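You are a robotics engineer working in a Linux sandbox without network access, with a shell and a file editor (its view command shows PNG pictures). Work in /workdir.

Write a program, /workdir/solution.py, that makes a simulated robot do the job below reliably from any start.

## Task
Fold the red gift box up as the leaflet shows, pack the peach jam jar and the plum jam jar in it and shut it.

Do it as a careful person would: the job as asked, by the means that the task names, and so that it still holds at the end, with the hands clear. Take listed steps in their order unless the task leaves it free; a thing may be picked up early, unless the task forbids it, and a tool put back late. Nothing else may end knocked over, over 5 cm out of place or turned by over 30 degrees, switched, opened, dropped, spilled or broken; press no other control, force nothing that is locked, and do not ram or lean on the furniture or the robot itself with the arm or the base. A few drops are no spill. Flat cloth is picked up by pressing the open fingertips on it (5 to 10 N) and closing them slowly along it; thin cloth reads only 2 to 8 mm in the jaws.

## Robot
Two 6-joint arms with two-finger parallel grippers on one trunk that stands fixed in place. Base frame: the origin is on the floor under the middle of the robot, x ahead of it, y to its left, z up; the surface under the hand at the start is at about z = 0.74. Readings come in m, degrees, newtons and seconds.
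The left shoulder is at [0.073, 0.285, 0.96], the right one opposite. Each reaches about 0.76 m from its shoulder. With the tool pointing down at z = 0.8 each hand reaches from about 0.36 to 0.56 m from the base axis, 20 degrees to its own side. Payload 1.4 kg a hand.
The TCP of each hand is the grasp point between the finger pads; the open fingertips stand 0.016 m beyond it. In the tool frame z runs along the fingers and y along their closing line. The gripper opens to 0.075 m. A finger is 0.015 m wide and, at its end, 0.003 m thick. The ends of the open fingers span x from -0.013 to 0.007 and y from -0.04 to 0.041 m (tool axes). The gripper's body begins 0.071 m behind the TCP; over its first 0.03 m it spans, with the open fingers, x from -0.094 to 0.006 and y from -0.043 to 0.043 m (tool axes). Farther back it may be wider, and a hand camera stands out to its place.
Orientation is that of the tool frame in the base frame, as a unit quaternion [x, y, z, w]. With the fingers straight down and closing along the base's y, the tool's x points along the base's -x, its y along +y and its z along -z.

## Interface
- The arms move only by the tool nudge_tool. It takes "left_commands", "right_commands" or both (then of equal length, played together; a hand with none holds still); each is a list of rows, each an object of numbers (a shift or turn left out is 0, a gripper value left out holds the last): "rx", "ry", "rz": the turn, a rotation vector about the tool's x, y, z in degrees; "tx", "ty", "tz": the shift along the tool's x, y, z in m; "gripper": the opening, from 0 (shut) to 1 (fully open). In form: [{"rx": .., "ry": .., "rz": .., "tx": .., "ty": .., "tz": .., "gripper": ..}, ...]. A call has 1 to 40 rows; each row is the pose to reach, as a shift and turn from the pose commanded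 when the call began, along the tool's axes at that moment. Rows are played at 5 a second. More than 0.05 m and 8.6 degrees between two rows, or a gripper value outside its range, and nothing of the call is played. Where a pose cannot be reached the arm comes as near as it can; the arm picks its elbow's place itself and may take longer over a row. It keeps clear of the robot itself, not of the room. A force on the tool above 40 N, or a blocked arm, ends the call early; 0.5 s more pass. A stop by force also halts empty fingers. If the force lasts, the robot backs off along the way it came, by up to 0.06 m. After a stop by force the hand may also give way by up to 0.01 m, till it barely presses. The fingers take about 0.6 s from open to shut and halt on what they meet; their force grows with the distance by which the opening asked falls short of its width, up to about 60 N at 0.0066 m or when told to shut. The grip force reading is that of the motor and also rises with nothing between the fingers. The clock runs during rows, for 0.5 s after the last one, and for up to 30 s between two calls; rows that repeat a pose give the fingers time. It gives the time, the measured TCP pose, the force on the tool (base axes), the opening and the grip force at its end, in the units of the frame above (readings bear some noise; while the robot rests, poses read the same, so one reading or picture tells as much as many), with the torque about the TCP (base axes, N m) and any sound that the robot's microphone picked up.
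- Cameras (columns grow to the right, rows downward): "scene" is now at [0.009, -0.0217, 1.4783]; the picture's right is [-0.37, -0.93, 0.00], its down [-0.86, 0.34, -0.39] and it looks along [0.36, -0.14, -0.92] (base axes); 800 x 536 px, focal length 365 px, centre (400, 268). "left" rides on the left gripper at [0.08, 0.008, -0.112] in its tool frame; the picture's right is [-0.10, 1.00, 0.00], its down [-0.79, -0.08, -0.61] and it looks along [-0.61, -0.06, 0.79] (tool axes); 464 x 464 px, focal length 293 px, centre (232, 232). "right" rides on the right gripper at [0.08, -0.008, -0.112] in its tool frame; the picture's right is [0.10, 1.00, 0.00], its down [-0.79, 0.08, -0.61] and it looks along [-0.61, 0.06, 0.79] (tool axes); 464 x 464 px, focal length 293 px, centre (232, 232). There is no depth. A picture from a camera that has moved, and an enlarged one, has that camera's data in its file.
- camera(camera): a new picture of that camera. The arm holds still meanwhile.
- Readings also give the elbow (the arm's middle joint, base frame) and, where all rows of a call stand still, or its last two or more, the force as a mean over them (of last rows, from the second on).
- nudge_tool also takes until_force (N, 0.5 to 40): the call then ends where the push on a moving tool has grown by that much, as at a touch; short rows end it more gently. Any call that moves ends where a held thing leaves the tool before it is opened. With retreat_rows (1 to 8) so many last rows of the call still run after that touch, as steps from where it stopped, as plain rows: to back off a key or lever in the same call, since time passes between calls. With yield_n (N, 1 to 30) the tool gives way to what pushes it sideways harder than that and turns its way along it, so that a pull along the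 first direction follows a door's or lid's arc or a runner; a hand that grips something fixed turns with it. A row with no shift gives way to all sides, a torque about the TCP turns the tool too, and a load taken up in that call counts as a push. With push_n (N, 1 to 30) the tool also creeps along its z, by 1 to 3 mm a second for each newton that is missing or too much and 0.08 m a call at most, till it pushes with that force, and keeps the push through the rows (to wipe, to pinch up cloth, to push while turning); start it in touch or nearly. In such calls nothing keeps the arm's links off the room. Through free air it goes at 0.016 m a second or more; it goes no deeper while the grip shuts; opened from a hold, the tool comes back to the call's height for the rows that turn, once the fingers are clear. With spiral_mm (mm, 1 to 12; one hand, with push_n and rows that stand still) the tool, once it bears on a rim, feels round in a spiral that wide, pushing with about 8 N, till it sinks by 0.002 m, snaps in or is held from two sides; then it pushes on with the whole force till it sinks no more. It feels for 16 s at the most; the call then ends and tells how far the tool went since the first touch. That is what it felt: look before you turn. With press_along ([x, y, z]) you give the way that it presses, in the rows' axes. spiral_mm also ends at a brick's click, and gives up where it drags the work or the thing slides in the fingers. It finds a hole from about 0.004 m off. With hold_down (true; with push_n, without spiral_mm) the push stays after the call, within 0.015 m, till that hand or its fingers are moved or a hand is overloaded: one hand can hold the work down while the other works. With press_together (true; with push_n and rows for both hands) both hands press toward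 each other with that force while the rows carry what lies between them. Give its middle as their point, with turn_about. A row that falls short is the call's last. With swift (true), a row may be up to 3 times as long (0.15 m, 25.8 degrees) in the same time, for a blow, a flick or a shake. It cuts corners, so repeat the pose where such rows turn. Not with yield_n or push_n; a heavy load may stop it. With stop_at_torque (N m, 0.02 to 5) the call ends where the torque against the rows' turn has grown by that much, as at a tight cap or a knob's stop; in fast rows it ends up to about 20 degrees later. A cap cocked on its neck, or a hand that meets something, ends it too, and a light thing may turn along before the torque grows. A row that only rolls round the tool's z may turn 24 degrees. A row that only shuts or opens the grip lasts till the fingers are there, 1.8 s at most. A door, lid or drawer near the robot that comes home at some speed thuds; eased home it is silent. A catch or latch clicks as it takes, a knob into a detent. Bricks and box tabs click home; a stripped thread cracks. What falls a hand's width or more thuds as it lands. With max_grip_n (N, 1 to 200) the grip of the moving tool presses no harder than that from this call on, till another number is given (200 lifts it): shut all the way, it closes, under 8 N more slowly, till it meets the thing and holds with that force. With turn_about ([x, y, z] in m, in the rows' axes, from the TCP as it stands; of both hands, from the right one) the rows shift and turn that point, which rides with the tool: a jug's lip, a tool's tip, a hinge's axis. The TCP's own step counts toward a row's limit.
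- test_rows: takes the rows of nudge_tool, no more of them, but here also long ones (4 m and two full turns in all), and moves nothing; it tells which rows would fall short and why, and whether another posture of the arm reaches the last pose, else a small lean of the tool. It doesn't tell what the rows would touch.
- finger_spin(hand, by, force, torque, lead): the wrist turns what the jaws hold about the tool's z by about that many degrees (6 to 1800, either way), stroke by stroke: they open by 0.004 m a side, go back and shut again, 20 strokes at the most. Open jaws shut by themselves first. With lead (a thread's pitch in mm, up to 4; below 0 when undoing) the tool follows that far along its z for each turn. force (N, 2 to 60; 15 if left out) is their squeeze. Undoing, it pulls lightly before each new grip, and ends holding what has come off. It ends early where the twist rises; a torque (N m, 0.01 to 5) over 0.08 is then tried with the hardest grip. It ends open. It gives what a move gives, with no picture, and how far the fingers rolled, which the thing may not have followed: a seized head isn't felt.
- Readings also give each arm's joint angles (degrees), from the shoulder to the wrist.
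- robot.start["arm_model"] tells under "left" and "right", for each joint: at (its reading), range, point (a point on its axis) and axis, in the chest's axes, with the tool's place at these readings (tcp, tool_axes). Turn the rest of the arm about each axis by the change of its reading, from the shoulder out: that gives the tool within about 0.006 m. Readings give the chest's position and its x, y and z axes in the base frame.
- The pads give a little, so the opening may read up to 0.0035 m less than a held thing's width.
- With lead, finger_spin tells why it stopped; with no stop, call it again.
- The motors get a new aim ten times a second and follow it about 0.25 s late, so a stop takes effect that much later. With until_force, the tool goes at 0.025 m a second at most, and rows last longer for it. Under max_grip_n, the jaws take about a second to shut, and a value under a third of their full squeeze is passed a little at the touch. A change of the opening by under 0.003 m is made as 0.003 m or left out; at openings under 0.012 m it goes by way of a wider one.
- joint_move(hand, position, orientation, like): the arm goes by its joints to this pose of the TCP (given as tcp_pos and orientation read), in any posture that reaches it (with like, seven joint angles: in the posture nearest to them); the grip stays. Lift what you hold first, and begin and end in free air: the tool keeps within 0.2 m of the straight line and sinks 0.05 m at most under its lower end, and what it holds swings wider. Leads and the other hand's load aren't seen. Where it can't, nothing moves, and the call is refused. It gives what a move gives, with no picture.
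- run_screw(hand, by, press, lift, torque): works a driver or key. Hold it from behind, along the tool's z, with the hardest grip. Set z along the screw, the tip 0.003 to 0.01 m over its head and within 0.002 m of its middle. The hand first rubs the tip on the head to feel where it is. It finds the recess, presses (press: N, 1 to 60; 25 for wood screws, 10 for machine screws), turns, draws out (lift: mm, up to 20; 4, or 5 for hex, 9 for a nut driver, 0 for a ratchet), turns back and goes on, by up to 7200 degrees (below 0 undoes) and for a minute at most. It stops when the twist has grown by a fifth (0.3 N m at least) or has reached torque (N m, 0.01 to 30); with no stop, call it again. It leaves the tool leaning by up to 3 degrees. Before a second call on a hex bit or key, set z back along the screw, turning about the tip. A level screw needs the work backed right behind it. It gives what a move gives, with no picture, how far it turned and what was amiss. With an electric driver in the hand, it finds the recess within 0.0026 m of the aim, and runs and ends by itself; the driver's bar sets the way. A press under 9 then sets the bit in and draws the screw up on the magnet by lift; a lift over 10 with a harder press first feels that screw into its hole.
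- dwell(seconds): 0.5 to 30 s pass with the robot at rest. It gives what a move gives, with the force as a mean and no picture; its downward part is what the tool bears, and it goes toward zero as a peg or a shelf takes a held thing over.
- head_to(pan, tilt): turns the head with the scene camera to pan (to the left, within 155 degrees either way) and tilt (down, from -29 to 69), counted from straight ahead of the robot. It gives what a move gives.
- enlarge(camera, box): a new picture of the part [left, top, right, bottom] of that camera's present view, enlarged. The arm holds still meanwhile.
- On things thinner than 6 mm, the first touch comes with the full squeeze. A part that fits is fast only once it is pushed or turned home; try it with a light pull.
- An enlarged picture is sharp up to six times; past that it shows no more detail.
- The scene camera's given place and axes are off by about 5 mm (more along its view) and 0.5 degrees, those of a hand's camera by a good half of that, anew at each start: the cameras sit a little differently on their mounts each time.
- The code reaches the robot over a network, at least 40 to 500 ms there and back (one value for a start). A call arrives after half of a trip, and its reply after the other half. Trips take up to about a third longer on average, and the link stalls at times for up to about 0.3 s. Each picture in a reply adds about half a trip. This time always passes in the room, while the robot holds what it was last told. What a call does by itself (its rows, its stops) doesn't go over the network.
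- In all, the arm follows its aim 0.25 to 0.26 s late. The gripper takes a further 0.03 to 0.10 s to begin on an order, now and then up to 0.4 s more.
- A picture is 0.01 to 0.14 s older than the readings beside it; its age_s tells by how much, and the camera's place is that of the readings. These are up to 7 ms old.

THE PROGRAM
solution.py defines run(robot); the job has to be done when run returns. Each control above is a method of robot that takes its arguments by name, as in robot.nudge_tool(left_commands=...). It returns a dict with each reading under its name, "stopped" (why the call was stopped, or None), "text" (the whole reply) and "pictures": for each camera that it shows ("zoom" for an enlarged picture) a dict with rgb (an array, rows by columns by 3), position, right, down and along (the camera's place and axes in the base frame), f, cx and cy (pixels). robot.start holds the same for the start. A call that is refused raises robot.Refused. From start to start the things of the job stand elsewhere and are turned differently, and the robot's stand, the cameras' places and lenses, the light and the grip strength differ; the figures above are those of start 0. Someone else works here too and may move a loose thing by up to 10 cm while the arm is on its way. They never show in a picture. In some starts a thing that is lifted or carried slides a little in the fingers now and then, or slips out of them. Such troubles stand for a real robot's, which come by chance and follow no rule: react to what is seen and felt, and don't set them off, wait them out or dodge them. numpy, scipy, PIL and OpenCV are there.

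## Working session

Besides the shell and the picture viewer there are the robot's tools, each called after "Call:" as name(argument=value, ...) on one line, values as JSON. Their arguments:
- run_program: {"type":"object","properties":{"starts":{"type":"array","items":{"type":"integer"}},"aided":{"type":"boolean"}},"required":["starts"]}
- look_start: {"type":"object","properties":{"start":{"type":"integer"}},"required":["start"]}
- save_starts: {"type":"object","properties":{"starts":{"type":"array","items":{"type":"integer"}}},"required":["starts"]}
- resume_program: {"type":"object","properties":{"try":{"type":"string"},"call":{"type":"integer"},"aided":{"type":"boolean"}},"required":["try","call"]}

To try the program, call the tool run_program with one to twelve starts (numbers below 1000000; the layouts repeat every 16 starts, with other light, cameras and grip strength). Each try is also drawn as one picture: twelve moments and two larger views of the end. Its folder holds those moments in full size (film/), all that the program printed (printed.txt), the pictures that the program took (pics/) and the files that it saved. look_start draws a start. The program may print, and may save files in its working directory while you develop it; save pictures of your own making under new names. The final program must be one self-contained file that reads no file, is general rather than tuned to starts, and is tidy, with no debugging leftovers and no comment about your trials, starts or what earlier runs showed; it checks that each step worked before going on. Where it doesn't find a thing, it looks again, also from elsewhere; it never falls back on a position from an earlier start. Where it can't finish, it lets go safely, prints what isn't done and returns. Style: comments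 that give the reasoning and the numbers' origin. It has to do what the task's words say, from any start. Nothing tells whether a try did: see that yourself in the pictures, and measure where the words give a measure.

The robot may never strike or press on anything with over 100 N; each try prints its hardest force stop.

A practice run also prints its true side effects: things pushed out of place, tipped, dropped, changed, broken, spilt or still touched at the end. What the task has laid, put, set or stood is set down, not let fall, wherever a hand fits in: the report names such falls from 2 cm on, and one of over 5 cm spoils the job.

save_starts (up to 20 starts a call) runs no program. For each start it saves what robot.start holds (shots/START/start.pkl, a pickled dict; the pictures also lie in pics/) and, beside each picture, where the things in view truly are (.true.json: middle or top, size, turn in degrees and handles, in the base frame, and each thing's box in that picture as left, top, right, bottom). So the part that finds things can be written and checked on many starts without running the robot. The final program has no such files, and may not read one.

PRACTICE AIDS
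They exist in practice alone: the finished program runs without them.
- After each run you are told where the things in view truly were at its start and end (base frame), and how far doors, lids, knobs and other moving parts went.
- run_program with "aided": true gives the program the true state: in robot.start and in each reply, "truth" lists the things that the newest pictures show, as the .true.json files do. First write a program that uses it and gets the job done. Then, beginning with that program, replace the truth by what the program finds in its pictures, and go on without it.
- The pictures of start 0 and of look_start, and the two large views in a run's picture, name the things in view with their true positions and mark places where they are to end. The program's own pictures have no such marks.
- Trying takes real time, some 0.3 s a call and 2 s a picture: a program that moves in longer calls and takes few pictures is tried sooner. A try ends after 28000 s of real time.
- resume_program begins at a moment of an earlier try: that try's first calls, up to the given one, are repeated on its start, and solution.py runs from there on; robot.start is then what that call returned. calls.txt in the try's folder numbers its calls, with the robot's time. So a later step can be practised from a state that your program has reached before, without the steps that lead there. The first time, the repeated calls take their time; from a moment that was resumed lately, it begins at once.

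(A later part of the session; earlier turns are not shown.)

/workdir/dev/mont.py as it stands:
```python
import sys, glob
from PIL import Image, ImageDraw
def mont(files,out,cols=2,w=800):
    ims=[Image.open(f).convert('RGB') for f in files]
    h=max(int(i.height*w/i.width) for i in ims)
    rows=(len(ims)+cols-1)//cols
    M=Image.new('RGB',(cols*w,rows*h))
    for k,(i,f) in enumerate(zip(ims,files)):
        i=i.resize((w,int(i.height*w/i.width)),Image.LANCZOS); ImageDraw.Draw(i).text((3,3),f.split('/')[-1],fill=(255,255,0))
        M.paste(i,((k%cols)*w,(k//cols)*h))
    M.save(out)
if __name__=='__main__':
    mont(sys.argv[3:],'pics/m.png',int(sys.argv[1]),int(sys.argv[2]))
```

Call:
run_program(starts=[416,417,419,421,422,423,424,425,427,428,429,430])

```text
start 416: the program ran to its end; ended at 839 s after 349 calls; force stops 0; side effects: none; picture: runs/075_start416/film.png
truly, at the start (base frame, m): red gift box middle [0.279, -0.14, 0.741], turned -121.0 degrees; peach jam jar middle [0.415, 0.109, 0.761], turned -147.0 degrees; red gift box inside top [0.283, -0.142, 0.743], turned -121.0 degrees; plum jam jar middle [0.267, -0.422, 0.761], turned 124.0 degrees; red gift box left front ear middle [0.261, 0.004, 0.741], turned to -0.0 degrees (shut 90.0, open 0.0); red gift box left outer wall middle [0.344, -0.031, 0.741], turned to -0.0 degrees (shut 90.0, open 0.0); red gift box left wall top middle [0.363, 0.002, 0.741], turned to 0.0 degrees (shut 90.0, open 0.0); red gift box front wall middle [0.202, -0.094, 0.741], turned to 0.0 degrees (shut 90.0, open 0.0); red gift box left inner wall middle [0.382, 0.033, 0.741], turned to 0.0 degrees (shut 90.0, open 0.0); red gift box left back ear middle [0.415, -0.087, 0.741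], turned to 0.0 degrees (shut 90.0, open 0.0); red gift box back wall middle [0.357, -0.186, 0.741], turned to -0.0 degrees (shut 90.0, open 0.0); red gift box right front ear middle [0.144, -0.194, 0.741], turned to -0.0 degrees (shut 90.0, open 0.0); red gift box right back ear middle [0.297, -0.285, 0.741], turned to 0.0 degrees (shut 90.0, open 0.0); red gift box right inner wall middle [0.177, -0.314, 0.741], turned to 0.0 degrees (shut 90.0, open 0.0); red gift box right wall top middle [0.195, -0.282, 0.741], turned to 0.0 degrees (shut 90.0, open 0.0); red gift box right lid wing middle [0.379, -0.324, 0.741], turned to 0.0 degrees (shut 90.0, open 0.0)
truly, at the end (base frame, m): red gift box middle [0.444, -0.003, 0.741], turned -92.0 degrees; peach jam jar middle [0.438, 0.033, 0.764], turned -148.0 degrees; red gift box right wall top middle [0.441, -0.093, 0.81], turned to 87.7 degrees (shut 90.0, open 0.0); red gift box left wall top middle [0.446, 0.088, 0.81], turned to 89.2 degrees (shut 90.0, open 0.0); red gift box right front ear middle [0.409, -0.092, 0.774], turned to 89.5 degrees (shut 90.0, open 0.0); red gift box left front ear middle [0.415, 0.088, 0.774], turned to 89.5 degrees (shut 90.0, open 0.0)
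truly, parts that move: red gift box left front ear turns from 90 (shut) to 0 (open) degrees: -0 at the start, -72.9 to 165.9 on the way, 89.5 at the end; red gift box left outer wall turns from 90 (shut) to 0 (open) degrees: -0 at the start, -0.2 to 90.4 on the way, 89.6 at the end; red gift box left wall top turns from 90 (shut) to 0 (open) degrees: 0 at the start, 0 to 98.9 on the way, 89.2 at the end; red gift box front wall turns from 90 (shut) to 0 (open) degrees: 0 at the start, 0 to 159.8 on the way, 89.3 at the end; red gift box left inner wall turns from 90 (shut) to 0 (open) degrees: 0 at the start, 0 to 106.5 on the way, 90.2 at the end; red gift box left back ear turns from 90 (shut) to 0 (open) degrees: 0 at the start, 0 to 172 on the way, 89.5 at the end; red gift box back wall turns from 90 (shut) to 0 (open) degrees: -0 at the start, -0 to 91.1 on the way, 91.1 at the end; red gift box right front ear turns from 90 (shut) to 0 (open) degrees: -0 at the start, -72.9 to 165.6 on the way, 89.5 at the end
calibrate
shift jar peach left
shift jar plum right
begin folding
begin folding
begin folding
slide
calibrate
turn front ear left
slide
turn front ear right
slide
raise back ear right
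raise back ear left
raise walls
pack jar peach left
pack jar plum right
shut lid
Done: the box is folded, holds both jars and is shut.

start 417: the program ran to its end; ended at 844 s after 332 calls; force stops 0; side effects: none; picture: runs/075_start417/film.png
truly, at the start (base frame, m): red gift box middle [0.523, -0.17, 0.741], turned 17.0 degrees; peach jam jar middle [0.41, 0.271, 0.761], turned -102.0 degrees; red gift box inside top [0.522, -0.166, 0.743], turned 17.0 degrees; plum jam jar middle [0.542, -0.447, 0.761], turned -83.0 degrees; red gift box left inner wall middle [0.33, -0.229, 0.741], turned to 0.0 degrees (shut 90.0, open 0.0); red gift box left front ear middle [0.439, -0.289, 0.741], turned to -0.0 degrees (shut 90.0, open 0.0); red gift box tuck flap middle [0.446, 0.083, 0.741], turned to -0.0 degrees (shut 90.0, open 0.0); red gift box left wall top middle [0.365, -0.218, 0.741], turned to 0.0 degrees (shut 90.0, open 0.0); red gift box left outer wall middle [0.401, -0.207, 0.741], turned to -0.0 degrees (shut 90.0, open 0.0)
truly, at the end (base frame, m): red gift box middle [0.436, -0.003, 0.741], turned -92.0 degrees; peach jam jar middle [0.422, 0.031, 0.764], turned -102.0 degrees; red gift box right wall top middle [0.433, -0.093, 0.81], turned to 90.3 degrees (shut 90.0, open 0.0); red gift box right front ear middle [0.401, -0.092, 0.774], turned to 89.5 degrees (shut 90.0, open 0.0); red gift box left wall top middle [0.438, 0.087, 0.81], turned to 89.2 degrees (shut 90.0, open 0.0)
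truly, parts that move: red gift box left inner wall turns from 90 (shut) to 0 (open) degrees: 0 at the start, 0 to 109.6 on the way, 90.2 at the end; red gift box left front ear turns from 90 (shut) to 0 (open) degrees: -0 at the start, -42.9 to 165.6 on the way, 89.5 at the end; red gift box tuck flap turns from 90 (shut) to 0 (open) degrees: -0 at the start, -0 to 114.7 on the way, 88.3 at the end; red gift box left wall top turns from 90 (shut) to 0 (open) degrees: 0 at the start, 0 to 99.4 on the way, 89.2 at the end; red gift box left outer wall turns from 90 (shut) to 0 (open) degrees: -0 at the start, -0.2 to 90.4 on the way, 89.6 at the end; red gift box front wall turns from 90 (shut) to 0 (open) degrees: 0 at the start, 0 to 151.4 on the way, 89.3 at the end; red gift box left back ear turns from 90 (shut) to 0 (open) degrees: 0 at the start, 0 to 172 on the way, 89.5 at the end; red gift box left lid wing turns from 90 (shut) to 0 (open) degrees: 0 at the start, -0.1 to 172 on the way, 99.9 at the end
calibrate
shift jar peach left
begin folding
begin folding
slide
calibrate
turn front ear left
turn front ear left
turn front ear right
turn front ear right
raise back ear left
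raise back ear right
raise walls
pack jar plum right
pack jar peach left
shut lid
Done: the box is folded, holds both jars and is shut.

start 419: the program ran to its end; ended at 798 s after 352 calls; force stops 0; side effects: none; picture: runs/075_start419/film.png
truly, at the start (base frame, m): red gift box middle [0.315, 0.026, 0.741], turned -61.0 degrees; peach jam jar middle [0.432, 0.442, 0.761], turned -4.0 degrees; red gift box inside top [0.319, 0.028, 0.743], turned -61.0 degrees; plum jam jar middle [0.406, -0.322, 0.761], turned -87.0 degrees; red gift box left back ear middle [0.337, 0.17, 0.741], turned to 0.0 degrees (shut 90.0, open 0.0); red gift box left lid wing middle [0.42, 0.207, 0.741], turned to 0.0 degrees (shut 90.0, open 0.0); red gift box left wall top middle [0.235, 0.17, 0.741], turned to 0.0 degrees (shut 90.0, open 0.0); red gift box right front ear middle [0.293, -0.117, 0.741], turned to -0.0 degrees (shut 90.0, open 0.0); red gift box left outer wall middle [0.253, 0.138, 0.741], turned to -0.0 degrees (shut 90.0, open 0.0); red gift box left inner wall middle [0.217, 0.203, 0.741], turned to 0.0 degrees (shut 90.0, open 0.0); red gift box right outer wall middle [0.377, -0.085, 0.741], turned to -0.0 degrees (shut 90.0, open 0.0); red gift box right wall top middle [0.395, -0.118, 0.741], turned to 0.0 degrees (shut 90.0, open 0.0); red gift box front wall middle [0.236, -0.017, 0.741], turned to 0.0 degrees (shut 90.0, open 0.0); red gift box right inner wall middle [0.413, -0.15, 0.741], turned to 0.0 degrees (shut 90.0, open 0.0); red gift box back wall middle [0.394, 0.071, 0.741], turned to -0.0 degrees (shut 90.0, open 0.0); red gift box lid middle [0.472, 0.114, 0.741], turned to -0.0 degrees (shut 90.0, open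 0.0)
truly, at the end (base frame, m): red gift box middle [0.434, 0.002, 0.741], turned -88.0 degrees; peach jam jar middle [0.415, 0.036, 0.764], turned -1.0 degrees; red gift box left wall top middle [0.43, 0.092, 0.81], turned to 85.1 degrees (shut 90.0, open 0.0); red gift box right wall top middle [0.438, -0.088, 0.81], turned to 88.7 degrees (shut 90.0, open 0.0); red gift box right front ear middle [0.406, -0.089, 0.774], turned to 89.5 degrees (shut 90.0, open 0.0); red gift box left front ear middle [0.399, 0.091, 0.774], turned to 89.5 degrees (shut 90.0, open 0.0)
truly, parts that move: red gift box left back ear turns from 90 (shut) to 0 (open) degrees: 0 at the start, 0 to 172 on the way, 89.5 at the end; red gift box left lid wing turns from 90 (shut) to 0 (open) degrees: 0 at the start, -0.3 to 172 on the way, 99.1 at the end; red gift box left wall top turns from 90 (shut) to 0 (open) degrees: 0 at the start, 0 to 99.4 on the way, 85.1 at the end; red gift box right front ear turns from 90 (shut) to 0 (open) degrees: -0 at the start, -73.7 to 166.5 on the way, 89.5 at the end; red gift box left outer wall turns from 90 (shut) to 0 (open) degrees: -0 at the start, -0 to 90.4 on the way, 89.6 at the end; red gift box left inner wall turns from 90 (shut) to 0 (open) degrees: 0 at the start, 0 to 100.2 on the way, 94.3 at the end; red gift box right outer wall turns from 90 (shut) to 0 (open) degrees: -0 at the start, -0 to 90.4 on the way, 89.6 at the end; red gift box right wall top turns from 90 (shut) to 0 (open) degrees: 0 at the start, 0 to 98.5 on the way, 88.7 at the end
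calibrate
shift jar plum right
    broken off: the right hand missed the plum jar
shift jar plum right
begin folding
begin folding
begin folding
slide
calibrate
turn front ear left
turn front ear left
turn front ear right
turn front ear right
raise back ear right
raise back ear left
raise walls
pack jar peach left
pack jar plum right
shut lid
Done: the box is folded, holds both jars and is shut.

start 421: the program ran to its end; ended at 841 s after 344 calls; force stops 0; side effects: none; picture: runs/075_start421/film.png
truly, at the start (base frame, m): red gift box middle [0.429, -0.06, 0.741], turned -59.0 degrees; peach jam jar middle [0.455, 0.321, 0.761], turned -147.0 degrees; red gift box inside top [0.432, -0.058, 0.743], turned -59.0 degrees; plum jam jar middle [0.441, -0.363, 0.761], turned 106.0 degrees; red gift box left inner wall middle [0.325, 0.113, 0.741], turned to 0.0 degrees (shut 90.0, open 0.0); red gift box left wall top middle [0.344, 0.081, 0.741], turned to 0.0 degrees (shut 90.0, open 0.0); red gift box left outer wall middle [0.363, 0.049, 0.741], turned to -0.0 degrees (shut 90.0, open 0.0); red gift box left front ear middle [0.293, -0.008, 0.741], turned to -0.0 degrees (shut 90.0, open 0.0); red gift box left back ear middle [0.446, 0.084, 0.741], turned to 0.0 degrees (shut 90.0, open 0.0); red gift box front wall middle [0.351, -0.107, 0.741], turned to 0.0 degrees (shut 90.0, open 0.0); red gift box right front ear middle [0.412, -0.205, 0.741], turned to -0.0 degrees (shut 90.0, open 0.0); red gift box left lid wing middle [0.527, 0.124, 0.741], turned to 0.0 degrees (shut 90.0, open 0.0); red gift box back wall middle [0.506, -0.013, 0.741], turned to -0.0 degrees (shut 90.0, open 0.0); red gift box right outer wall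 middle [0.494, -0.169, 0.741], turned to -0.0 degrees (shut 90.0, open 0.0); red gift box right wall top middle [0.514, -0.201, 0.741], turned to 0.0 degrees (shut 90.0, open 0.0); red gift box lid middle [0.582, 0.032, 0.741], turned to -0.0 degrees (shut 90.0, open 0.0)
truly, at the end (base frame, m): red gift box middle [0.458, 0.006, 0.741], turned -89.0 degrees; peach jam jar middle [0.447, 0.04, 0.764], turned -145.0 degrees; red gift box right wall top middle [0.46, -0.084, 0.81], turned to 89.5 degrees (shut 90.0, open 0.0); red gift box left wall top middle [0.455, 0.096, 0.81], turned to 88.9 degrees (shut 90.0, open 0.0); red gift box right front ear middle [0.428, -0.085, 0.774], turned to 89.5 degrees (shut 90.0, open 0.0)
truly, parts that move: red gift box left inner wall turns from 90 (shut) to 0 (open) degrees: 0 at the start, 0 to 103.1 on the way, 90.5 at the end; red gift box left wall top turns from 90 (shut) to 0 (open) degrees: 0 at the start, 0 to 99.4 on the way, 88.9 at the end; red gift box left outer wall turns from 90 (shut) to 0 (open) degrees: -0 at the start, -0 to 90.4 on the way, 89.6 at the end; red gift box left front ear turns from 90 (shut) to 0 (open) degrees: -0 at the start, -70.6 to 166.8 on the way, 89.5 at the end; red gift box left back ear turns from 90 (shut) to 0 (open) degrees: 0 at the start, 0 to 172 on the way, 89.5 at the end; red gift box front wall turns from 90 (shut) to 0 (open) degrees: 0 at the start, 0 to 159.3 on the way, 89.3 at the end; red gift box right front ear turns from 90 (shut) to 0 (open) degrees: -0 at the start, -70.6 to 165.4 on the way, 89.5 at the end; red gift box left lid wing turns from 90 (shut) to 0 (open) degrees: 0 at the start, -0.3 to 172 on the way, 99.6 at the end
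calibrate
shift jar peach left
shift jar plum right
begin folding
begin folding
begin folding
slide
calibrate
turn front ear left
turn front ear left
turn front ear right
turn front ear right
raise back ear right
raise walls
pack jar peach left
pack jar plum right
shut lid
Done: the box is folded, holds both jars and is shut.

start 422: the program ran to its end; ended at 816 s after 357 calls; force stops 0; side effects: none; picture: runs/075_start422/film.png
truly, at the start (base frame, m): red gift box middle [0.369, 0.094, 0.741], turned -157.0 degrees; peach jam jar middle [0.314, 0.37, 0.761], turned 165.0 degrees; red gift box inside top [0.371, 0.09, 0.743], turned -157.0 degrees; plum jam jar middle [0.344, -0.392, 0.761], turned 4.0 degrees; red gift box front wall middle [0.334, 0.177, 0.741], turned to 0.0 degrees (shut 90.0, open 0.0); red gift box left front ear middle [0.44, 0.221, 0.741], turned to -0.0 degrees (shut 90.0, open 0.0); red gift box right front ear middle [0.228, 0.131, 0.741], turned to -0.0 degrees (shut 90.0, open 0.0); red gift box left outer wall middle [0.486, 0.144, 0.741], turned to -0.0 degrees (shut 90.0, open 0.0); red gift box right outer wall middle [0.252, 0.044, 0.741], turned to -0.0 degrees (shut 90.0, open 0.0); red gift box left wall top middle [0.521, 0.159, 0.741], turned to 0.0 degrees (shut 90.0, open 0.0); red gift box right wall top middle [0.217, 0.029, 0.741], turned to 0.0 degrees (shut 90.0, open 0.0); red gift box back wall middle [0.405, 0.011, 0.741], turned to -0.0 degrees (shut 90.0, open 0.0); red gift box left inner wall middle [0.554, 0.173, 0.741], turned to 0.0 degrees (shut 90.0, open 0.0); red gift box left back ear middle [0.51, 0.057, 0.741], turned to 0.0 degrees (shut 90.0, open 0.0); red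 gift box right inner wall middle [0.184, 0.015, 0.741], turned to 0.0 degrees (shut 90.0, open 0.0); red gift box right back ear middle [0.298, -0.033, 0.741], turned to 0.0 degrees (shut 90.0, open 0.0)
truly, at the end (base frame, m): red gift box middle [0.448, 0.005, 0.741], turned -90.0 degrees; peach jam jar middle [0.448, 0.039, 0.764], turned 166.0 degrees; red gift box right wall top middle [0.447, -0.085, 0.809], turned to 90.5 degrees (shut 90.0, open 0.0); red gift box left wall top middle [0.449, 0.096, 0.81], turned to 89.9 degrees (shut 90.0, open 0.0); red gift box right front ear middle [0.416, -0.084, 0.774], turned to 89.5 degrees (shut 90.0, open 0.0); red gift box left front ear middle [0.417, 0.096, 0.774], turned to 89.5 degrees (shut 90.0, open 0.0)
truly, parts that move: red gift box front wall turns from 90 (shut) to 0 (open) degrees: 0 at the start, 0 to 161.1 on the way, 89.3 at the end; red gift box left front ear turns from 90 (shut) to 0 (open) degrees: -0 at the start, -77.1 to 165.8 on the way, 89.5 at the end; red gift box right front ear turns from 90 (shut) to 0 (open) degrees: -0 at the start, -77.1 to 165.8 on the way, 89.5 at the end; red gift box left outer wall turns from 90 (shut) to 0 (open) degrees: -0 at the start, -0 to 90.4 on the way, 89.6 at the end; red gift box right outer wall turns from 90 (shut) to 0 (open) degrees: -0 at the start, -0.3 to 90.4 on the way, 89.6 at the end; red gift box left wall top turns from 90 (shut) to 0 (open) degrees: 0 at the start, 0 to 98.2 on the way, 89.9 at the end; red gift box right wall top turns from 90 (shut) to 0 (open) degrees: 0 at the start, 0 to 99.4 on the way, 90.5 at the end; red gift box back wall turns from 90 (shut) to 0 (open) degrees: -0 at the start, -0 to 91.1 on the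 way, 91.1 at the end
calibrate
shift jar peach left
shift jar plum right
begin folding
slide
calibrate
turn front ear left
slide
turn front ear right
slide
raise back ear left
raise back ear right
raise walls
pack jar peach left
pack jar plum right
    broken off: the box has been moved
slide
pack jar plum right
shut lid
Done: the box is folded, holds both jars and is shut.

start 423: the program ran to its end; ended at 800 s after 342 calls; force stops 0; side effects: none; picture: runs/075_start423/film.png
truly, at the start (base frame, m): red gift box middle [0.398, -0.094, 0.741], turned 178.0 degrees; peach jam jar middle [0.338, 0.173, 0.761], turned 95.0 degrees; red gift box inside top [0.398, -0.098, 0.743], turned 178.0 degrees; plum jam jar middle [0.26, -0.433, 0.761], turned -97.0 degrees; red gift box right front ear middle [0.286, -0.001, 0.741], turned to -0.0 degrees (shut 90.0, open 0.0); red gift box right lid wing middle [0.285, -0.27, 0.741], turned to 0.0 degrees (shut 90.0, open 0.0); red gift box right back ear middle [0.28, -0.179, 0.741], turned to 0.0 degrees (shut 90.0, open 0.0); red gift box lid middle [0.392, -0.274, 0.741], turned to -0.0 degrees (shut 90.0, open 0.0); red gift box back wall middle [0.395, -0.185, 0.741], turned to -0.0 degrees (shut 90.0, open 0.0); red gift box right outer wall middle [0.271, -0.09, 0.741], turned to -0.0 degrees (shut 90.0, open 0.0); red gift box right wall top middle [0.233, -0.089, 0.741], turned to 0.0 degrees (shut 90.0, open 0.0); red gift box front wall middle [0.401, -0.004, 0.741], turned to 0.0 degrees (shut 90.0, open 0.0); red gift box tuck flap middle [0.389, -0.359, 0.741], turned to -0.0 degrees (shut 90.0, open 0.0); red gift box right inner wall middle [0.197, -0.088, 0.741],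 turned to 0.0 degrees (shut 90.0, open 0.0); red gift box left lid wing middle [0.499, -0.277, 0.741], turned to 0.0 degrees (shut 90.0, open 0.0); red gift box left back ear middle [0.51, -0.187, 0.741], turned to 0.0 degrees (shut 90.0, open 0.0)
truly, at the end (base frame, m): red gift box middle [0.43, 0.0, 0.741], turned -88.0 degrees; peach jam jar middle [0.418, 0.033, 0.764], turned 67.0 degrees; red gift box left wall top middle [0.427, 0.09, 0.81], turned to 89.2 degrees (shut 90.0, open 0.0); red gift box right wall top middle [0.434, -0.09, 0.81], turned to 89.9 degrees (shut 90.0, open 0.0); red gift box left front ear middle [0.395, 0.089, 0.774], turned to 89.5 degrees (shut 90.0, open 0.0)
truly, parts that move: red gift box right front ear turns from 90 (shut) to 0 (open) degrees: -0 at the start, -72.9 to 166.1 on the way, 89.5 at the end; red gift box right lid wing turns from 90 (shut) to 0 (open) degrees: 0 at the start, 0 to 172 on the way, 103.2 at the end; red gift box right back ear turns from 90 (shut) to 0 (open) degrees: 0 at the start, 0 to 172 on the way, 89.5 at the end; red gift box lid turns from 90 (shut) to 0 (open) degrees: -0 at the start, -1.2 to 91.3 on the way, 91.3 at the end; red gift box back wall turns from 90 (shut) to 0 (open) degrees: -0 at the start, -0 to 91.1 on the way, 91.1 at the end; red gift box right outer wall turns from 90 (shut) to 0 (open) degrees: -0 at the start, -0.1 to 90.4 on the way, 89.6 at the end; red gift box right wall top turns from 90 (shut) to 0 (open) degrees: 0 at the start, 0 to 99.4 on the way, 89.9 at the end; red gift box front wall turns from 90 (shut) to 0 (open) degrees: 0 at the start, 0 to 160 on the way, 89.3 at the end
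calibrate
shift jar peach left
shift jar plum right
begin folding
slide
calibrate
turn front ear left
turn front ear left
turn front ear right
turn front ear right
raise back ear left
raise back ear right
raise walls
pack jar peach left
pack jar plum right
shut lid
Done: the box is folded, holds both jars and is shut.

start 424: the program ran to its end; ended at 847 s after 342 calls; force stops 0; side effects: none; picture: runs/075_start424/film.png
truly, at the start (base frame, m): red gift box middle [0.434, 0.086, 0.741], turned 155.0 degrees; peach jam jar middle [0.303, 0.28, 0.761], turned 113.0 degrees; red gift box inside top [0.433, 0.082, 0.743], turned 155.0 degrees; plum jam jar middle [0.407, -0.349, 0.761], turned -129.0 degrees; red gift box right wall top middle [0.284, 0.154, 0.741], turned to -0.0 degrees (shut 90.0, open 0.0); red gift box right inner wall middle [0.251, 0.17, 0.741], turned to -0.0 degrees (shut 90.0, open 0.0); red gift box right outer wall middle [0.318, 0.139, 0.741], turned to -0.0 degrees (shut 90.0, open 0.0); red gift box right front ear middle [0.367, 0.215, 0.741], turned to -0.0 degrees (shut 90.0, open 0.0); red gift box right back ear middle [0.293, 0.053, 0.741], turned to 0.0 degrees (shut 90.0, open 0.0); red gift box front wall middle [0.472, 0.168, 0.741], turned to 0.0 degrees (shut 90.0, open 0.0); red gift box back wall middle [0.397, 0.003, 0.741], turned to -0.0 degrees (shut 90.0, open 0.0); red gift box right lid wing middle [0.262, -0.033, 0.741], turned to 0.0 degrees (shut 90.0, open 0.0); red gift box tuck flap middle [0.324, -0.155, 0.741], turned to -0.0 degrees (shut 90.0, open 0.0); red gift box lid middle [0.36, -0.077, 0.741], turned to -0.0 degrees (shut 90.0, open 0.0); red gift box left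 front ear middle [0.576, 0.119, 0.741], turned to -0.0 degrees (shut 90.0, open 0.0); red gift box left outer wall middle [0.55, 0.033, 0.741], turned to -0.0 degrees (shut 90.0, open 0.0)
truly, at the end (base frame, m): red gift box middle [0.439, 0.006, 0.741], turned -88.0 degrees; peach jam jar middle [0.427, 0.041, 0.764], turned 114.0 degrees; red gift box left wall top middle [0.437, 0.096, 0.81], turned to 89.9 degrees (shut 90.0, open 0.0); red gift box right wall top middle [0.441, -0.084, 0.81], turned to 89.4 degrees (shut 90.0, open 0.0); red gift box left front ear middle [0.405, 0.095, 0.774], turned to 89.5 degrees (shut 90.0, open 0.0); red gift box right front ear middle [0.41, -0.085, 0.774], turned to 89.5 degrees (shut 90.0, open 0.0)
truly, parts that move: red gift box right wall top turns from 90 (shut) to 0 (open) degrees: -0 at the start, -0 to 99.4 on the way, 89.4 at the end; red gift box right inner wall turns from 90 (shut) to 0 (open) degrees: -0 at the start, -0 to 109.2 on the way, 90 at the end; red gift box right outer wall turns from 90 (shut) to 0 (open) degrees: -0 at the start, -0 to 90.4 on the way, 89.6 at the end; red gift box right front ear turns from 90 (shut) to 0 (open) degrees: -0 at the start, -71 to 165.5 on the way, 89.5 at the end; red gift box right back ear turns from 90 (shut) to 0 (open) degrees: 0 at the start, 0 to 172 on the way, 89.5 at the end; red gift box front wall turns from 90 (shut) to 0 (open) degrees: 0 at the start, 0 to 159.5 on the way, 89.3 at the end; red gift box back wall turns from 90 (shut) to 0 (open) degrees: -0 at the start, -0 to 91.1 on the way, 91 at the end; red gift box right lid wing turns from 90 (shut) to 0 (open) degrees: 0 at the start, 0 to 172 on the way, 103.2 at the end
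calibrate
shift jar peach left
shift jar plum right
begin folding
slide
slide
calibrate
turn front ear left
turn front ear left
turn front ear right
turn front ear right
raise back ear left
raise back ear right
raise walls
pack jar peach left
pack jar plum right
shut lid
Done: the box is folded, holds both jars and is shut.

start 425: the program ran to its end; ended at 927 s after 344 calls; force stops 0; side effects: none; picture: runs/075_start425/film.png
truly, at the start (base frame, m): red gift box middle [0.267, 0.016, 0.741], turned -110.0 degrees; peach jam jar middle [0.463, 0.341, 0.761], turned -59.0 degrees; red gift box inside top [0.271, 0.015, 0.743], turned -110.0 degrees; plum jam jar middle [0.272, -0.27, 0.761], turned -60.0 degrees; red gift box right back ear middle [0.311, -0.123, 0.741], turned to 0.0 degrees (shut 90.0, open 0.0); red gift box right outer wall middle [0.223, -0.104, 0.741], turned to -0.0 degrees (shut 90.0, open 0.0); red gift box right lid wing middle [0.399, -0.146, 0.741], turned to 0.0 degrees (shut 90.0, open 0.0); red gift box right wall top middle [0.211, -0.139, 0.741], turned to 0.0 degrees (shut 90.0, open 0.0); red gift box right inner wall middle [0.198, -0.173, 0.741], turned to 0.0 degrees (shut 90.0, open 0.0); red gift box back wall middle [0.352, -0.015, 0.741], turned to -0.0 degrees (shut 90.0, open 0.0); red gift box lid middle [0.436, -0.046, 0.741], turned to -0.0 degrees (shut 90.0, open 0.0); red gift box tuck flap middle [0.516, -0.075, 0.741], turned to -0.0 degrees (shut 90.0, open 0.0); red gift box front wall middle [0.183, 0.047, 0.741], turned to 0.0 degrees (shut 90.0, open 0.0); red gift box left back ear middle [0.391, 0.093, 0.741], turned to 0.0 degrees (shut 90.0, open 0.0); red gift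 box left lid wing middle [0.473, 0.055, 0.741], turned to 0.0 degrees (shut 90.0, open 0.0); red gift box left outer wall middle [0.311, 0.136, 0.741], turned to -0.0 degrees (shut 90.0, open 0.0)
truly, at the end (base frame, m): red gift box middle [0.444, 0.005, 0.741], turned -89.0 degrees; peach jam jar middle [0.437, 0.04, 0.764], turned -58.0 degrees; red gift box left wall top middle [0.442, 0.096, 0.81], turned to 89.4 degrees (shut 90.0, open 0.0); red gift box left front ear middle [0.411, 0.095, 0.774], turned to 89.5 degrees (shut 90.0, open 0.0); leaflet middle [0.718, 0.371, 0.873], turned -128.0 degrees; red gift box left outer wall middle [0.442, 0.099, 0.776], turned to 89.6 degrees (shut 90.0, open 0.0); red gift box right wall top middle [0.446, -0.085, 0.81], turned to 88.9 degrees (shut 90.0, open 0.0)
truly, parts that move: red gift box right back ear turns from 90 (shut) to 0 (open) degrees: 0 at the start, 0 to 172 on the way, 89.5 at the end; red gift box right outer wall turns from 90 (shut) to 0 (open) degrees: -0 at the start, -0 to 90.4 on the way, 89.6 at the end; red gift box right lid wing turns from 90 (shut) to 0 (open) degrees: 0 at the start, 0 to 172 on the way, 103.2 at the end; red gift box right wall top turns from 90 (shut) to 0 (open) degrees: 0 at the start, 0 to 99.5 on the way, 88.9 at the end; red gift box right inner wall turns from 90 (shut) to 0 (open) degrees: 0 at the start, 0 to 109.5 on the way, 90.5 at the end; red gift box back wall turns from 90 (shut) to 0 (open) degrees: -0 at the start, -0.1 to 91.1 on the way, 91 at the end; red gift box lid turns from 90 (shut) to 0 (open) degrees: -0 at the start, -0.6 to 91.4 on the way, 91.4 at the end; red gift box tuck flap turns from 90 (shut) to 0 (open) degrees: -0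 at the start, -0 to 114.7 on the way, 88.3 at the end
calibrate
shift jar peach left
shift jar plum right
begin folding
begin folding
begin folding
slide
calibrate
turn front ear left
slide
turn front ear right
slide
raise back ear right
raise back ear left
raise walls
pack jar peach left
pack jar plum right
shut lid
Done: the box is folded, holds both jars and is shut.

start 427: the program ran to its end; ended at 941 s after 374 calls; force stops 0; side effects: none; picture: runs/075_start427/film.png
truly, at the start (base frame, m): red gift box middle [0.411, 0.088, 0.741], turned -87.0 degrees; peach jam jar middle [0.526, 0.279, 0.761], turned -118.0 degrees; red gift box inside top [0.415, 0.088, 0.743], turned -87.0 degrees; plum jam jar middle [0.279, -0.309, 0.761], turned 103.0 degrees; red gift box right front ear middle [0.328, -0.031, 0.741], turned to -0.0 degrees (shut 90.0, open 0.0); red gift box right inner wall middle [0.421, -0.113, 0.741], turned to 0.0 degrees (shut 90.0, open 0.0); red gift box right wall top middle [0.419, -0.077, 0.741], turned to 0.0 degrees (shut 90.0, open 0.0); red gift box right outer wall middle [0.417, -0.039, 0.741], turned to -0.0 degrees (shut 90.0, open 0.0); red gift box front wall middle [0.321, 0.084, 0.741], turned to 0.0 degrees (shut 90.0, open 0.0); red gift box right back ear middle [0.506, -0.023, 0.741], turned to 0.0 degrees (shut 90.0, open 0.0); red gift box left inner wall middle [0.401, 0.289, 0.741], turned to 0.0 degrees (shut 90.0, open 0.0); red gift box left wall top middle [0.403, 0.253, 0.741], turned to 0.0 degrees (shut 90.0, open 0.0); red gift box left front ear middle [0.317, 0.199, 0.741], turned to -0.0 degrees (shut 90.0, open 0.0); red gift box back wall middle [0.502, 0.092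, 0.741], turned to -0.0 degrees (shut 90.0, open 0.0); red gift box left outer wall middle [0.405, 0.215, 0.741], turned to -0.0 degrees (shut 90.0, open 0.0); red gift box right lid wing middle [0.596, -0.011, 0.741], turned to 0.0 degrees (shut 90.0, open 0.0)
truly, at the end (base frame, m): red gift box middle [0.441, 0.004, 0.741], turned -90.0 degrees; peach jam jar middle [0.431, 0.039, 0.764], turned -117.0 degrees; red gift box right wall top middle [0.441, -0.086, 0.81], turned to 89.1 degrees (shut 90.0, open 0.0); red gift box left wall top middle [0.441, 0.094, 0.81], turned to 90.4 degrees (shut 90.0, open 0.0); red gift box right front ear middle [0.409, -0.086, 0.774], turned to 89.5 degrees (shut 90.0, open 0.0); red gift box left front ear middle [0.41, 0.094, 0.774], turned to 89.5 degrees (shut 90.0, open 0.0)
truly, parts that move: red gift box right front ear turns from 90 (shut) to 0 (open) degrees: -0 at the start, -56.9 to 166.5 on the way, 89.5 at the end; red gift box right inner wall turns from 90 (shut) to 0 (open) degrees: 0 at the start, 0 to 111.3 on the way, 90.3 at the end; red gift box right wall top turns from 90 (shut) to 0 (open) degrees: 0 at the start, 0 to 99.4 on the way, 89.1 at the end; red gift box right outer wall turns from 90 (shut) to 0 (open) degrees: -0 at the start, -0.3 to 90.4 on the way, 89.6 at the end; red gift box front wall turns from 90 (shut) to 0 (open) degrees: 0 at the start, 0 to 155.5 on the way, 89.3 at the end; red gift box right back ear turns from 90 (shut) to 0 (open) degrees: 0 at the start, 0 to 172 on the way, 89.5 at the end; red gift box left inner wall turns from 90 (shut) to 0 (open) degrees: 0 at the start, 0 to 99 on the way, 89 at the end; red gift box left wall top turns from 90 (shut)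 to 0 (open) degrees: 0 at the start, 0 to 99.5 on the way, 90.4 at the end
calibrate
shift jar peach left
shift jar plum right
begin folding
begin folding
begin folding
begin folding
slide
calibrate
turn front ear left
turn front ear left
turn front ear right
turn front ear right
raise back ear right
raise back ear left
raise walls
pack jar peach left
pack jar plum right
shut lid
Done: the box is folded, holds both jars and is shut.

start 428: the program ran to its end; ended at 786 s after 335 calls; force stops 0; side effects: none; picture: runs/075_start428/film.png
truly, at the start (base frame, m): red gift box middle [0.42, -0.073, 0.741], turned -27.0 degrees; peach jam jar middle [0.351, 0.188, 0.761], turned -70.0 degrees; red gift box inside top [0.421, -0.069, 0.743], turned -27.0 degrees; plum jam jar middle [0.456, -0.318, 0.761], turned 88.0 degrees; red gift box left back ear middle [0.357, 0.059, 0.741], turned to 0.0 degrees (shut 90.0, open 0.0); red gift box front wall middle [0.379, -0.153, 0.741], turned to 0.0 degrees (shut 90.0, open 0.0); red gift box left lid wing middle [0.404, 0.136, 0.741], turned to 0.0 degrees (shut 90.0, open 0.0); red gift box left wall top middle [0.272, 0.002, 0.741], turned to -0.0 degrees (shut 90.0, open 0.0); red gift box right front ear middle [0.482, -0.204, 0.741], turned to -0.0 degrees (shut 90.0, open 0.0); red gift box left outer wall middle [0.306, -0.015, 0.741], turned to -0.0 degrees (shut 90.0, open 0.0); red gift box left inner wall middle [0.239, 0.018, 0.741], turned to -0.0 degrees (shut 90.0, open 0.0); red gift box left front ear middle [0.277, -0.1, 0.741], turned to -0.0 degrees (shut 90.0, open 0.0); red gift box back wall middle [0.46, 0.008, 0.741], turned to -0.0 degrees (shut 90.0, open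 0.0); red gift box right outer wall middle [0.533, -0.13, 0.741], turned to -0.0 degrees (shut 90.0, open 0.0); red gift box lid middle [0.5, 0.088, 0.741], turned to -0.0 degrees (shut 90.0, open 0.0); red gift box right wall top middle [0.567, -0.147, 0.741], turned to 0.0 degrees (shut 90.0, open 0.0)
truly, at the end (base frame, m): red gift box middle [0.444, -0.008, 0.741], turned -94.0 degrees; peach jam jar middle [0.436, 0.027, 0.764], turned -76.0 degrees; red gift box right wall top middle [0.438, -0.098, 0.81], turned to 89.4 degrees (shut 90.0, open 0.0); red gift box right front ear middle [0.406, -0.096, 0.774], turned to 89.5 degrees (shut 90.0, open 0.0); red gift box left wall top middle [0.45, 0.082, 0.81], turned to 89.2 degrees (shut 90.0, open 0.0); red gift box right outer wall middle [0.438, -0.101, 0.776], turned to 89.6 degrees (shut 90.0, open 0.0)
truly, parts that move: red gift box left back ear turns from 90 (shut) to 0 (open) degrees: 0 at the start, 0 to 172 on the way, 89.5 at the end; red gift box front wall turns from 90 (shut) to 0 (open) degrees: 0 at the start, 0 to 160.6 on the way, 89.3 at the end; red gift box left lid wing turns from 90 (shut) to 0 (open) degrees: 0 at the start, -0.1 to 172 on the way, 99.9 at the end; red gift box left wall top turns from 90 (shut) to 0 (open) degrees: -0 at the start, -0 to 99.4 on the way, 89.2 at the end; red gift box right front ear turns from 90 (shut) to 0 (open) degrees: -0 at the start, -75.5 to 165.8 on the way, 89.5 at the end; red gift box left outer wall turns from 90 (shut) to 0 (open) degrees: -0 at the start, -0 to 90.4 on the way, 89.6 at the end; red gift box left inner wall turns from 90 (shut) to 0 (open) degrees: -0 at the start, -0 to 107.2 on the way, 90.2 at the end;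 red gift box left front ear turns from 90 (shut) to 0 (open) degrees: -0 at the start, -75.5 to 166.3 on the way, 89.5 at the end
calibrate
shift jar peach left
shift jar plum right
begin folding
slide
calibrate
turn front ear left
turn front ear left
turn front ear right
turn front ear right
raise back ear left
raise back ear right
raise walls
pack jar peach left
pack jar plum right
shut lid
Done: the box is folded, holds both jars and is shut.

start 429: the program ran to its end; ended at 1265 s after 572 calls; force stops 0; side effects: jam box lid is still touched; jam box right dust is still touched; jam box flap is still touched; picture: runs/075_start429/film.png
truly, at the start (base frame, m): red gift box middle [0.393, 0.063, 0.741], turned -83.0 degrees; peach jam jar middle [0.379, 0.373, 0.761], turned 123.0 degrees; red gift box inside top [0.397, 0.064, 0.743], turned -83.0 degrees; plum jam jar middle [0.475, -0.242, 0.761], turned 105.0 degrees; red gift box right front ear middle [0.318, -0.062, 0.741], turned to -0.0 degrees (shut 90.0, open 0.0); red gift box right wall top middle [0.412, -0.101, 0.741], turned to 0.0 degrees (shut 90.0, open 0.0); red gift box right outer wall middle [0.408, -0.064, 0.741], turned to -0.0 degrees (shut 90.0, open 0.0); red gift box right inner wall middle [0.416, -0.137, 0.741], turned to 0.0 degrees (shut 90.0, open 0.0); red gift box front wall middle [0.303, 0.053, 0.741], turned to 0.0 degrees (shut 90.0, open 0.0); red gift box right back ear middle [0.495, -0.041, 0.741], turned to 0.0 degrees (shut 90.0, open 0.0); red gift box left wall top middle [0.374, 0.227, 0.741], turned to 0.0 degrees (shut 90.0, open 0.0); red gift box left inner wall middle [0.37, 0.263, 0.741], turned to 0.0 degrees (shut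 90.0, open 0.0); red gift box left front ear middle [0.291, 0.167, 0.741], turned to -0.0 degrees (shut 90.0, open 0.0); red gift box left outer wall middle [0.378, 0.19, 0.741], turned to -0.0 degrees (shut 90.0, open 0.0); red gift box left back ear middle [0.468, 0.188, 0.741], turned to 0.0 degrees (shut 90.0, open 0.0); red gift box back wall middle [0.483, 0.074, 0.741], turned to -0.0 degrees (shut 90.0, open 0.0)
truly, at the end (base frame, m): red gift box middle [0.386, -0.542, 0.837], turned -13.0 degrees; peach jam jar middle [0.329, -0.56, 0.804], turned -171.0 degrees; plum jam jar middle [0.362, -0.568, 0.845], turned -140.0 degrees; red gift box lid middle [0.302, -0.466, 0.921], turned to -10.7 degrees (shut 90.0, open 0.0); red gift box right lid wing middle [0.336, -0.487, 0.967], turned to 151.0 degrees (shut 90.0, open 0.0); red gift box tuck flap middle [0.241, -0.441, 0.975], turned to -5.0 degrees (shut 90.0, open 0.0); red gift box back wall middle [0.368, -0.484, 0.864], turned to 87.9 degrees (shut 90.0, open 0.0); red gift box right wall top middle [0.39, -0.552, 0.95], turned to 89.4 degrees (shut 90.0, open 0.0); red gift box left lid wing middle [0.234, -0.464, 0.842], turned to 31.9 degrees (shut 90.0, open 0.0); red gift box right back ear middle [0.421, -0.522, 0.93], turned to 89.5 degrees (shut 90.0, open 0.0); red gift box right inner wall middle [0.414, -0.553, 0.926], turned to 90.0 degrees (shut 90.0, open 0.0); red gift box right outer wall middle [0.419, -0.554, 0.931], turned to 89.6 degrees (shut 90.0, open 0.0); red gift box left wall top middle [0.278, -0.526, 0.812], turned to 89.5 degrees (shut 90.0, open 0.0); red gift box left back ear middle [0.308, -0.495, 0.792], turned to 89.5 degrees (shut 90.0, open 0.0); red gift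 box front wall middle [0.353, -0.597, 0.854], turned to 90.0 degrees (shut 90.0, open 0.0); red gift box left inner wall middle [0.305, -0.528, 0.793], turned to 90.9 degrees (shut 90.0, open 0.0)
truly, parts that move: red gift box right front ear turns from 90 (shut) to 0 (open) degrees: -0 at the start, -74.9 to 164.5 on the way, 89.5 at the end; red gift box right wall top turns from 90 (shut) to 0 (open) degrees: 0 at the start, 0 to 99.3 on the way, 89.4 at the end; red gift box right outer wall turns from 90 (shut) to 0 (open) degrees: -0 at the start, -0.6 to 90.4 on the way, 89.6 at the end; red gift box right inner wall turns from 90 (shut) to 0 (open) degrees: 0 at the start, 0 to 109.5 on the way, 90 at the end; red gift box front wall turns from 90 (shut) to 0 (open) degrees: 0 at the start, 0 to 160.4 on the way, 90 at the end; red gift box right back ear turns from 90 (shut) to 0 (open) degrees: 0 at the start, 0 to 172 on the way, 89.5 at the end; red gift box left wall top turns from 90 (shut) to 0 (open) degrees: 0 at the start, 0 to 99.4 on the way, 89.5 at the end; red gift box left inner wall turns from 90 (shut) to 0 (open) degrees: 0 at the start, 0 to 104.3 on the way, 90.9 at the end
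calibrate
shift jar peach left
shift jar plum right
begin folding
begin folding
begin folding
begin folding
slide
calibrate
turn front ear left
turn front ear left
turn front ear right
turn front ear right
raise back ear right
raise back ear left
raise walls
pack jar peach left
pack jar plum right
shut lid
    broken off: the left wing is not in the jaws
shut lid
    broken off: the left wing is not in the jaws
shut lid
    broken off: the left wing is not in the jaws
slide
shut lid
    broken off: the left wing is not in the jaws
slide
shut lid
    broken off: the left wing is not in the jaws
slide
shut lid
    broken off: the left wing is not in the jaws
shut lid
    broken off: the left wing is not in the jaws
slide
shut lid
    broken off: the left wing is not in the jaws
slide
shut lid
    broken off: the left wing is not in the jaws
shut lid
    broken off: the left wing is not in the jaws
shut lid
    broken off: out of reach
shut lid
    broken off: out of reach
Giving up: "shut lid" keeps failing. Not done: the lid is not shut.

start 430: the program ran to its end; ended at 752 s after 327 calls; force stops 0; side effects: none; picture: runs/075_start430/film.png
truly, at the start (base frame, m): red gift box middle [0.374, 0.066, 0.741], turned 176.0 degrees; peach jam jar middle [0.348, 0.435, 0.761], turned -14.0 degrees; red gift box inside top [0.374, 0.062, 0.743], turned 176.0 degrees; plum jam jar middle [0.409, -0.286, 0.761], turned -45.0 degrees; red gift box lid middle [0.362, -0.113, 0.741], turned to -0.0 degrees (shut 90.0, open 0.0); red gift box right lid wing middle [0.255, -0.106, 0.741], turned to 0.0 degrees (shut 90.0, open 0.0); red gift box back wall middle [0.368, -0.025, 0.741], turned to -0.0 degrees (shut 90.0, open 0.0); red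 gift box right front ear middle [0.265, 0.162, 0.741], turned to -0.0 degrees (shut 90.0, open 0.0); red gift box front wall middle [0.38, 0.156, 0.741], turned to 0.0 degrees (shut 90.0, open 0.0); red gift box tuck flap middle [0.356, -0.198, 0.741], turned to -0.0 degrees (shut 90.0, open 0.0); red gift box right back ear middle [0.253, -0.015, 0.741], turned to 0.0 degrees (shut 90.0, open 0.0); red gift box left lid wing middle [0.469, -0.12, 0.741], turned to 0.0 degrees (shut 90.0, open 0.0); red gift box right outer wall middle [0.247, 0.074, 0.741], turned to -0.0 degrees (shut 90.0, open 0.0); red gift box left back ear middle [0.483, -0.031, 0.741], turned to 0.0 degrees (shut 90.0, open 0.0); red gift box right wall top middle [0.21, 0.077, 0.741], turned to -0.0 degrees (shut 90.0, open 0.0); red gift box left front ear middle [0.495, 0.147, 0.741], turned to -0.0 degrees (shut 90.0, open 0.0)
truly, at the end (base frame, m): red gift box middle [0.436, 0.005, 0.741], turned -88.0 degrees; peach jam jar middle [0.423, 0.039, 0.764], turned -43.0 degrees; red gift box left wall top middle [0.432, 0.095, 0.81], turned to 89.4 degrees (shut 90.0, open 0.0); red gift box right wall top middle [0.439, -0.085, 0.81], turned to 89.3 degrees (shut 90.0, open 0.0); red gift box left front ear middle [0.401, 0.094, 0.774], turned to 89.5 degrees (shut 90.0, open 0.0); red gift box right front ear middle [0.408, -0.086, 0.774], turned to 89.5 degrees (shut 90.0, open 0.0)
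truly, parts that move: red gift box lid turns from 90 (shut) to 0 (open) degrees: -0 at the start, -2 to 91.3 on the way, 91.3 at the end; red gift box right lid wing turns from 90 (shut) to 0 (open) degrees: 0 at the start, 0 to 172 on the way, 103.2 at the end; red gift box back wall turns from 90 (shut) to 0 (open) degrees: -0 at the start, -0 to 91.1 on the way, 91.1 at the end; red gift box right front ear turns from 90 (shut) to 0 (open) degrees: -0 at the start, -71.2 to 166.5 on the way, 89.5 at the end; red gift box front wall turns from 90 (shut) to 0 (open) degrees: 0 at the start, 0 to 159.6 on the way, 89.2 at the end; red gift box tuck flap turns from 90 (shut) to 0 (open) degrees: -0 at the start, -0.1 to 114.7 on the way, 88.3 at the end; red gift box right back ear turns from 90 (shut) to 0 (open) degrees: 0 at the start, 0 to 172 on the way, 89.5 at the end; red gift box left lid wing turns from 90 (shut) to 0 (open) degrees: 0 at the start, 0 to 172 on the way, 99.7 at the end
calibrate
shift jar plum right
begin folding
slide
calibrate
turn front ear left
turn front ear left
turn front ear right
turn front ear right
raise back ear left
raise back ear right
raise walls
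pack jar peach left
pack jar plum right
shut lid
Done: the box is folded, holds both jars and is shut.
```

```bash
cd /workdir; L=""; J=""; for s in 416 417 419 421 422 423 424 425 427 428 429 430; do d=$(ls -d runs/*_start$s | tail -1); L="$L $(ls $d/pics/*zoom.png | tail -1)"; J="$J $(ls $d/pics/*zoom.png | tail -3 | head -1)"; done; python3 dev/mont.py 4 330 $J; cp pics/m.png pics/m_jars.png; python3 dev/mont.py 4 330 $L
```

```text
(no output)
```

```bash
cd /workdir; cmp solution.py dev/old/final_v4.py && echo same; ls runs/075_start429 runs/075_start429/film | head -40; cat runs/075_start429/printed.txt; wc -l runs/075_start429/calls.txt; ls runs/075_start429/pics | tail -60
```

```text
same
runs/075_start429:
calls.txt
film
film.png
pics
printed.txt
solution.py

runs/075_start429/film:
00_0s.png
01_70s.png
02_173s.png
03_319s.png
04_508s.png
05_666s.png
06_904s.png
07_1099s.png
08_1207s.png
09_1249s.png
10_1257s.png
11_1265s.png
calibrate
shift jar peach left
shift jar plum right
begin folding
begin folding
begin folding
begin folding
slide
calibrate
turn front ear left
turn front ear left
turn front ear right
turn front ear right
raise back ear right
raise back ear left
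raise walls
pack jar peach left
pack jar plum right
shut lid
    broken off: the left wing is not in the jaws
shut lid
    broken off: the left wing is not in the jaws
shut lid
    broken off: the left wing is not in the jaws
slide
shut lid
    broken off: the left wing is not in the jaws
slide
shut lid
    broken off: the left wing is not in the jaws
slide
shut lid
    broken off: the left wing is not in the jaws
shut lid
    broken off: the left wing is not in the jaws
slide
shut lid
    broken off: the left wing is not in the jaws
slide
shut lid
    broken off: the left wing is not in the jaws
shut lid
    broken off: the left wing is not in the jaws
shut lid
    broken off: out of reach
shut lid
    broken off: out of reach
Giving up: "shut lid" keeps failing. Not done: the lid is not shut.
572 runs/075_start429/calls.txt
522_scene.json
522_scene.png
524_zoom.json
524_zoom.png
530_zoom.json
530_zoom.png
531_scene.json
531_scene.png
546_zoom.json
546_zoom.png
547_zoom.json
547_zoom.png
548_scene.json
548_scene.png
550_zoom.json
550_zoom.png
556_zoom.json
556_zoom.png
557_scene.json
557_scene.png
572_zoom.json
572_zoom.png
573_scene.json
573_scene.png
588_zoom.json
588_zoom.png
589_scene.json
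589_scene.png
590_zoom.json
590_zoom.png
591_scene.json
591_scene.png
592_zoom.json
592_zoom.png
593_scene.json
593_scene.png
594_scene.json
594_scene.png
597_zoom.json
597_zoom.png
598_scene.json
598_scene.png
599_zoom.json
599_zoom.png
600_scene.json
600_scene.png
601_zoom.json
601_zoom.png
602_scene.json
602_scene.png
603_scene.json
603_scene.png
606_zoom.json
606_zoom.png
607_zoom.json
607_zoom.png
608_zoom.json
608_zoom.png
609_scene.json
609_scene.png
```

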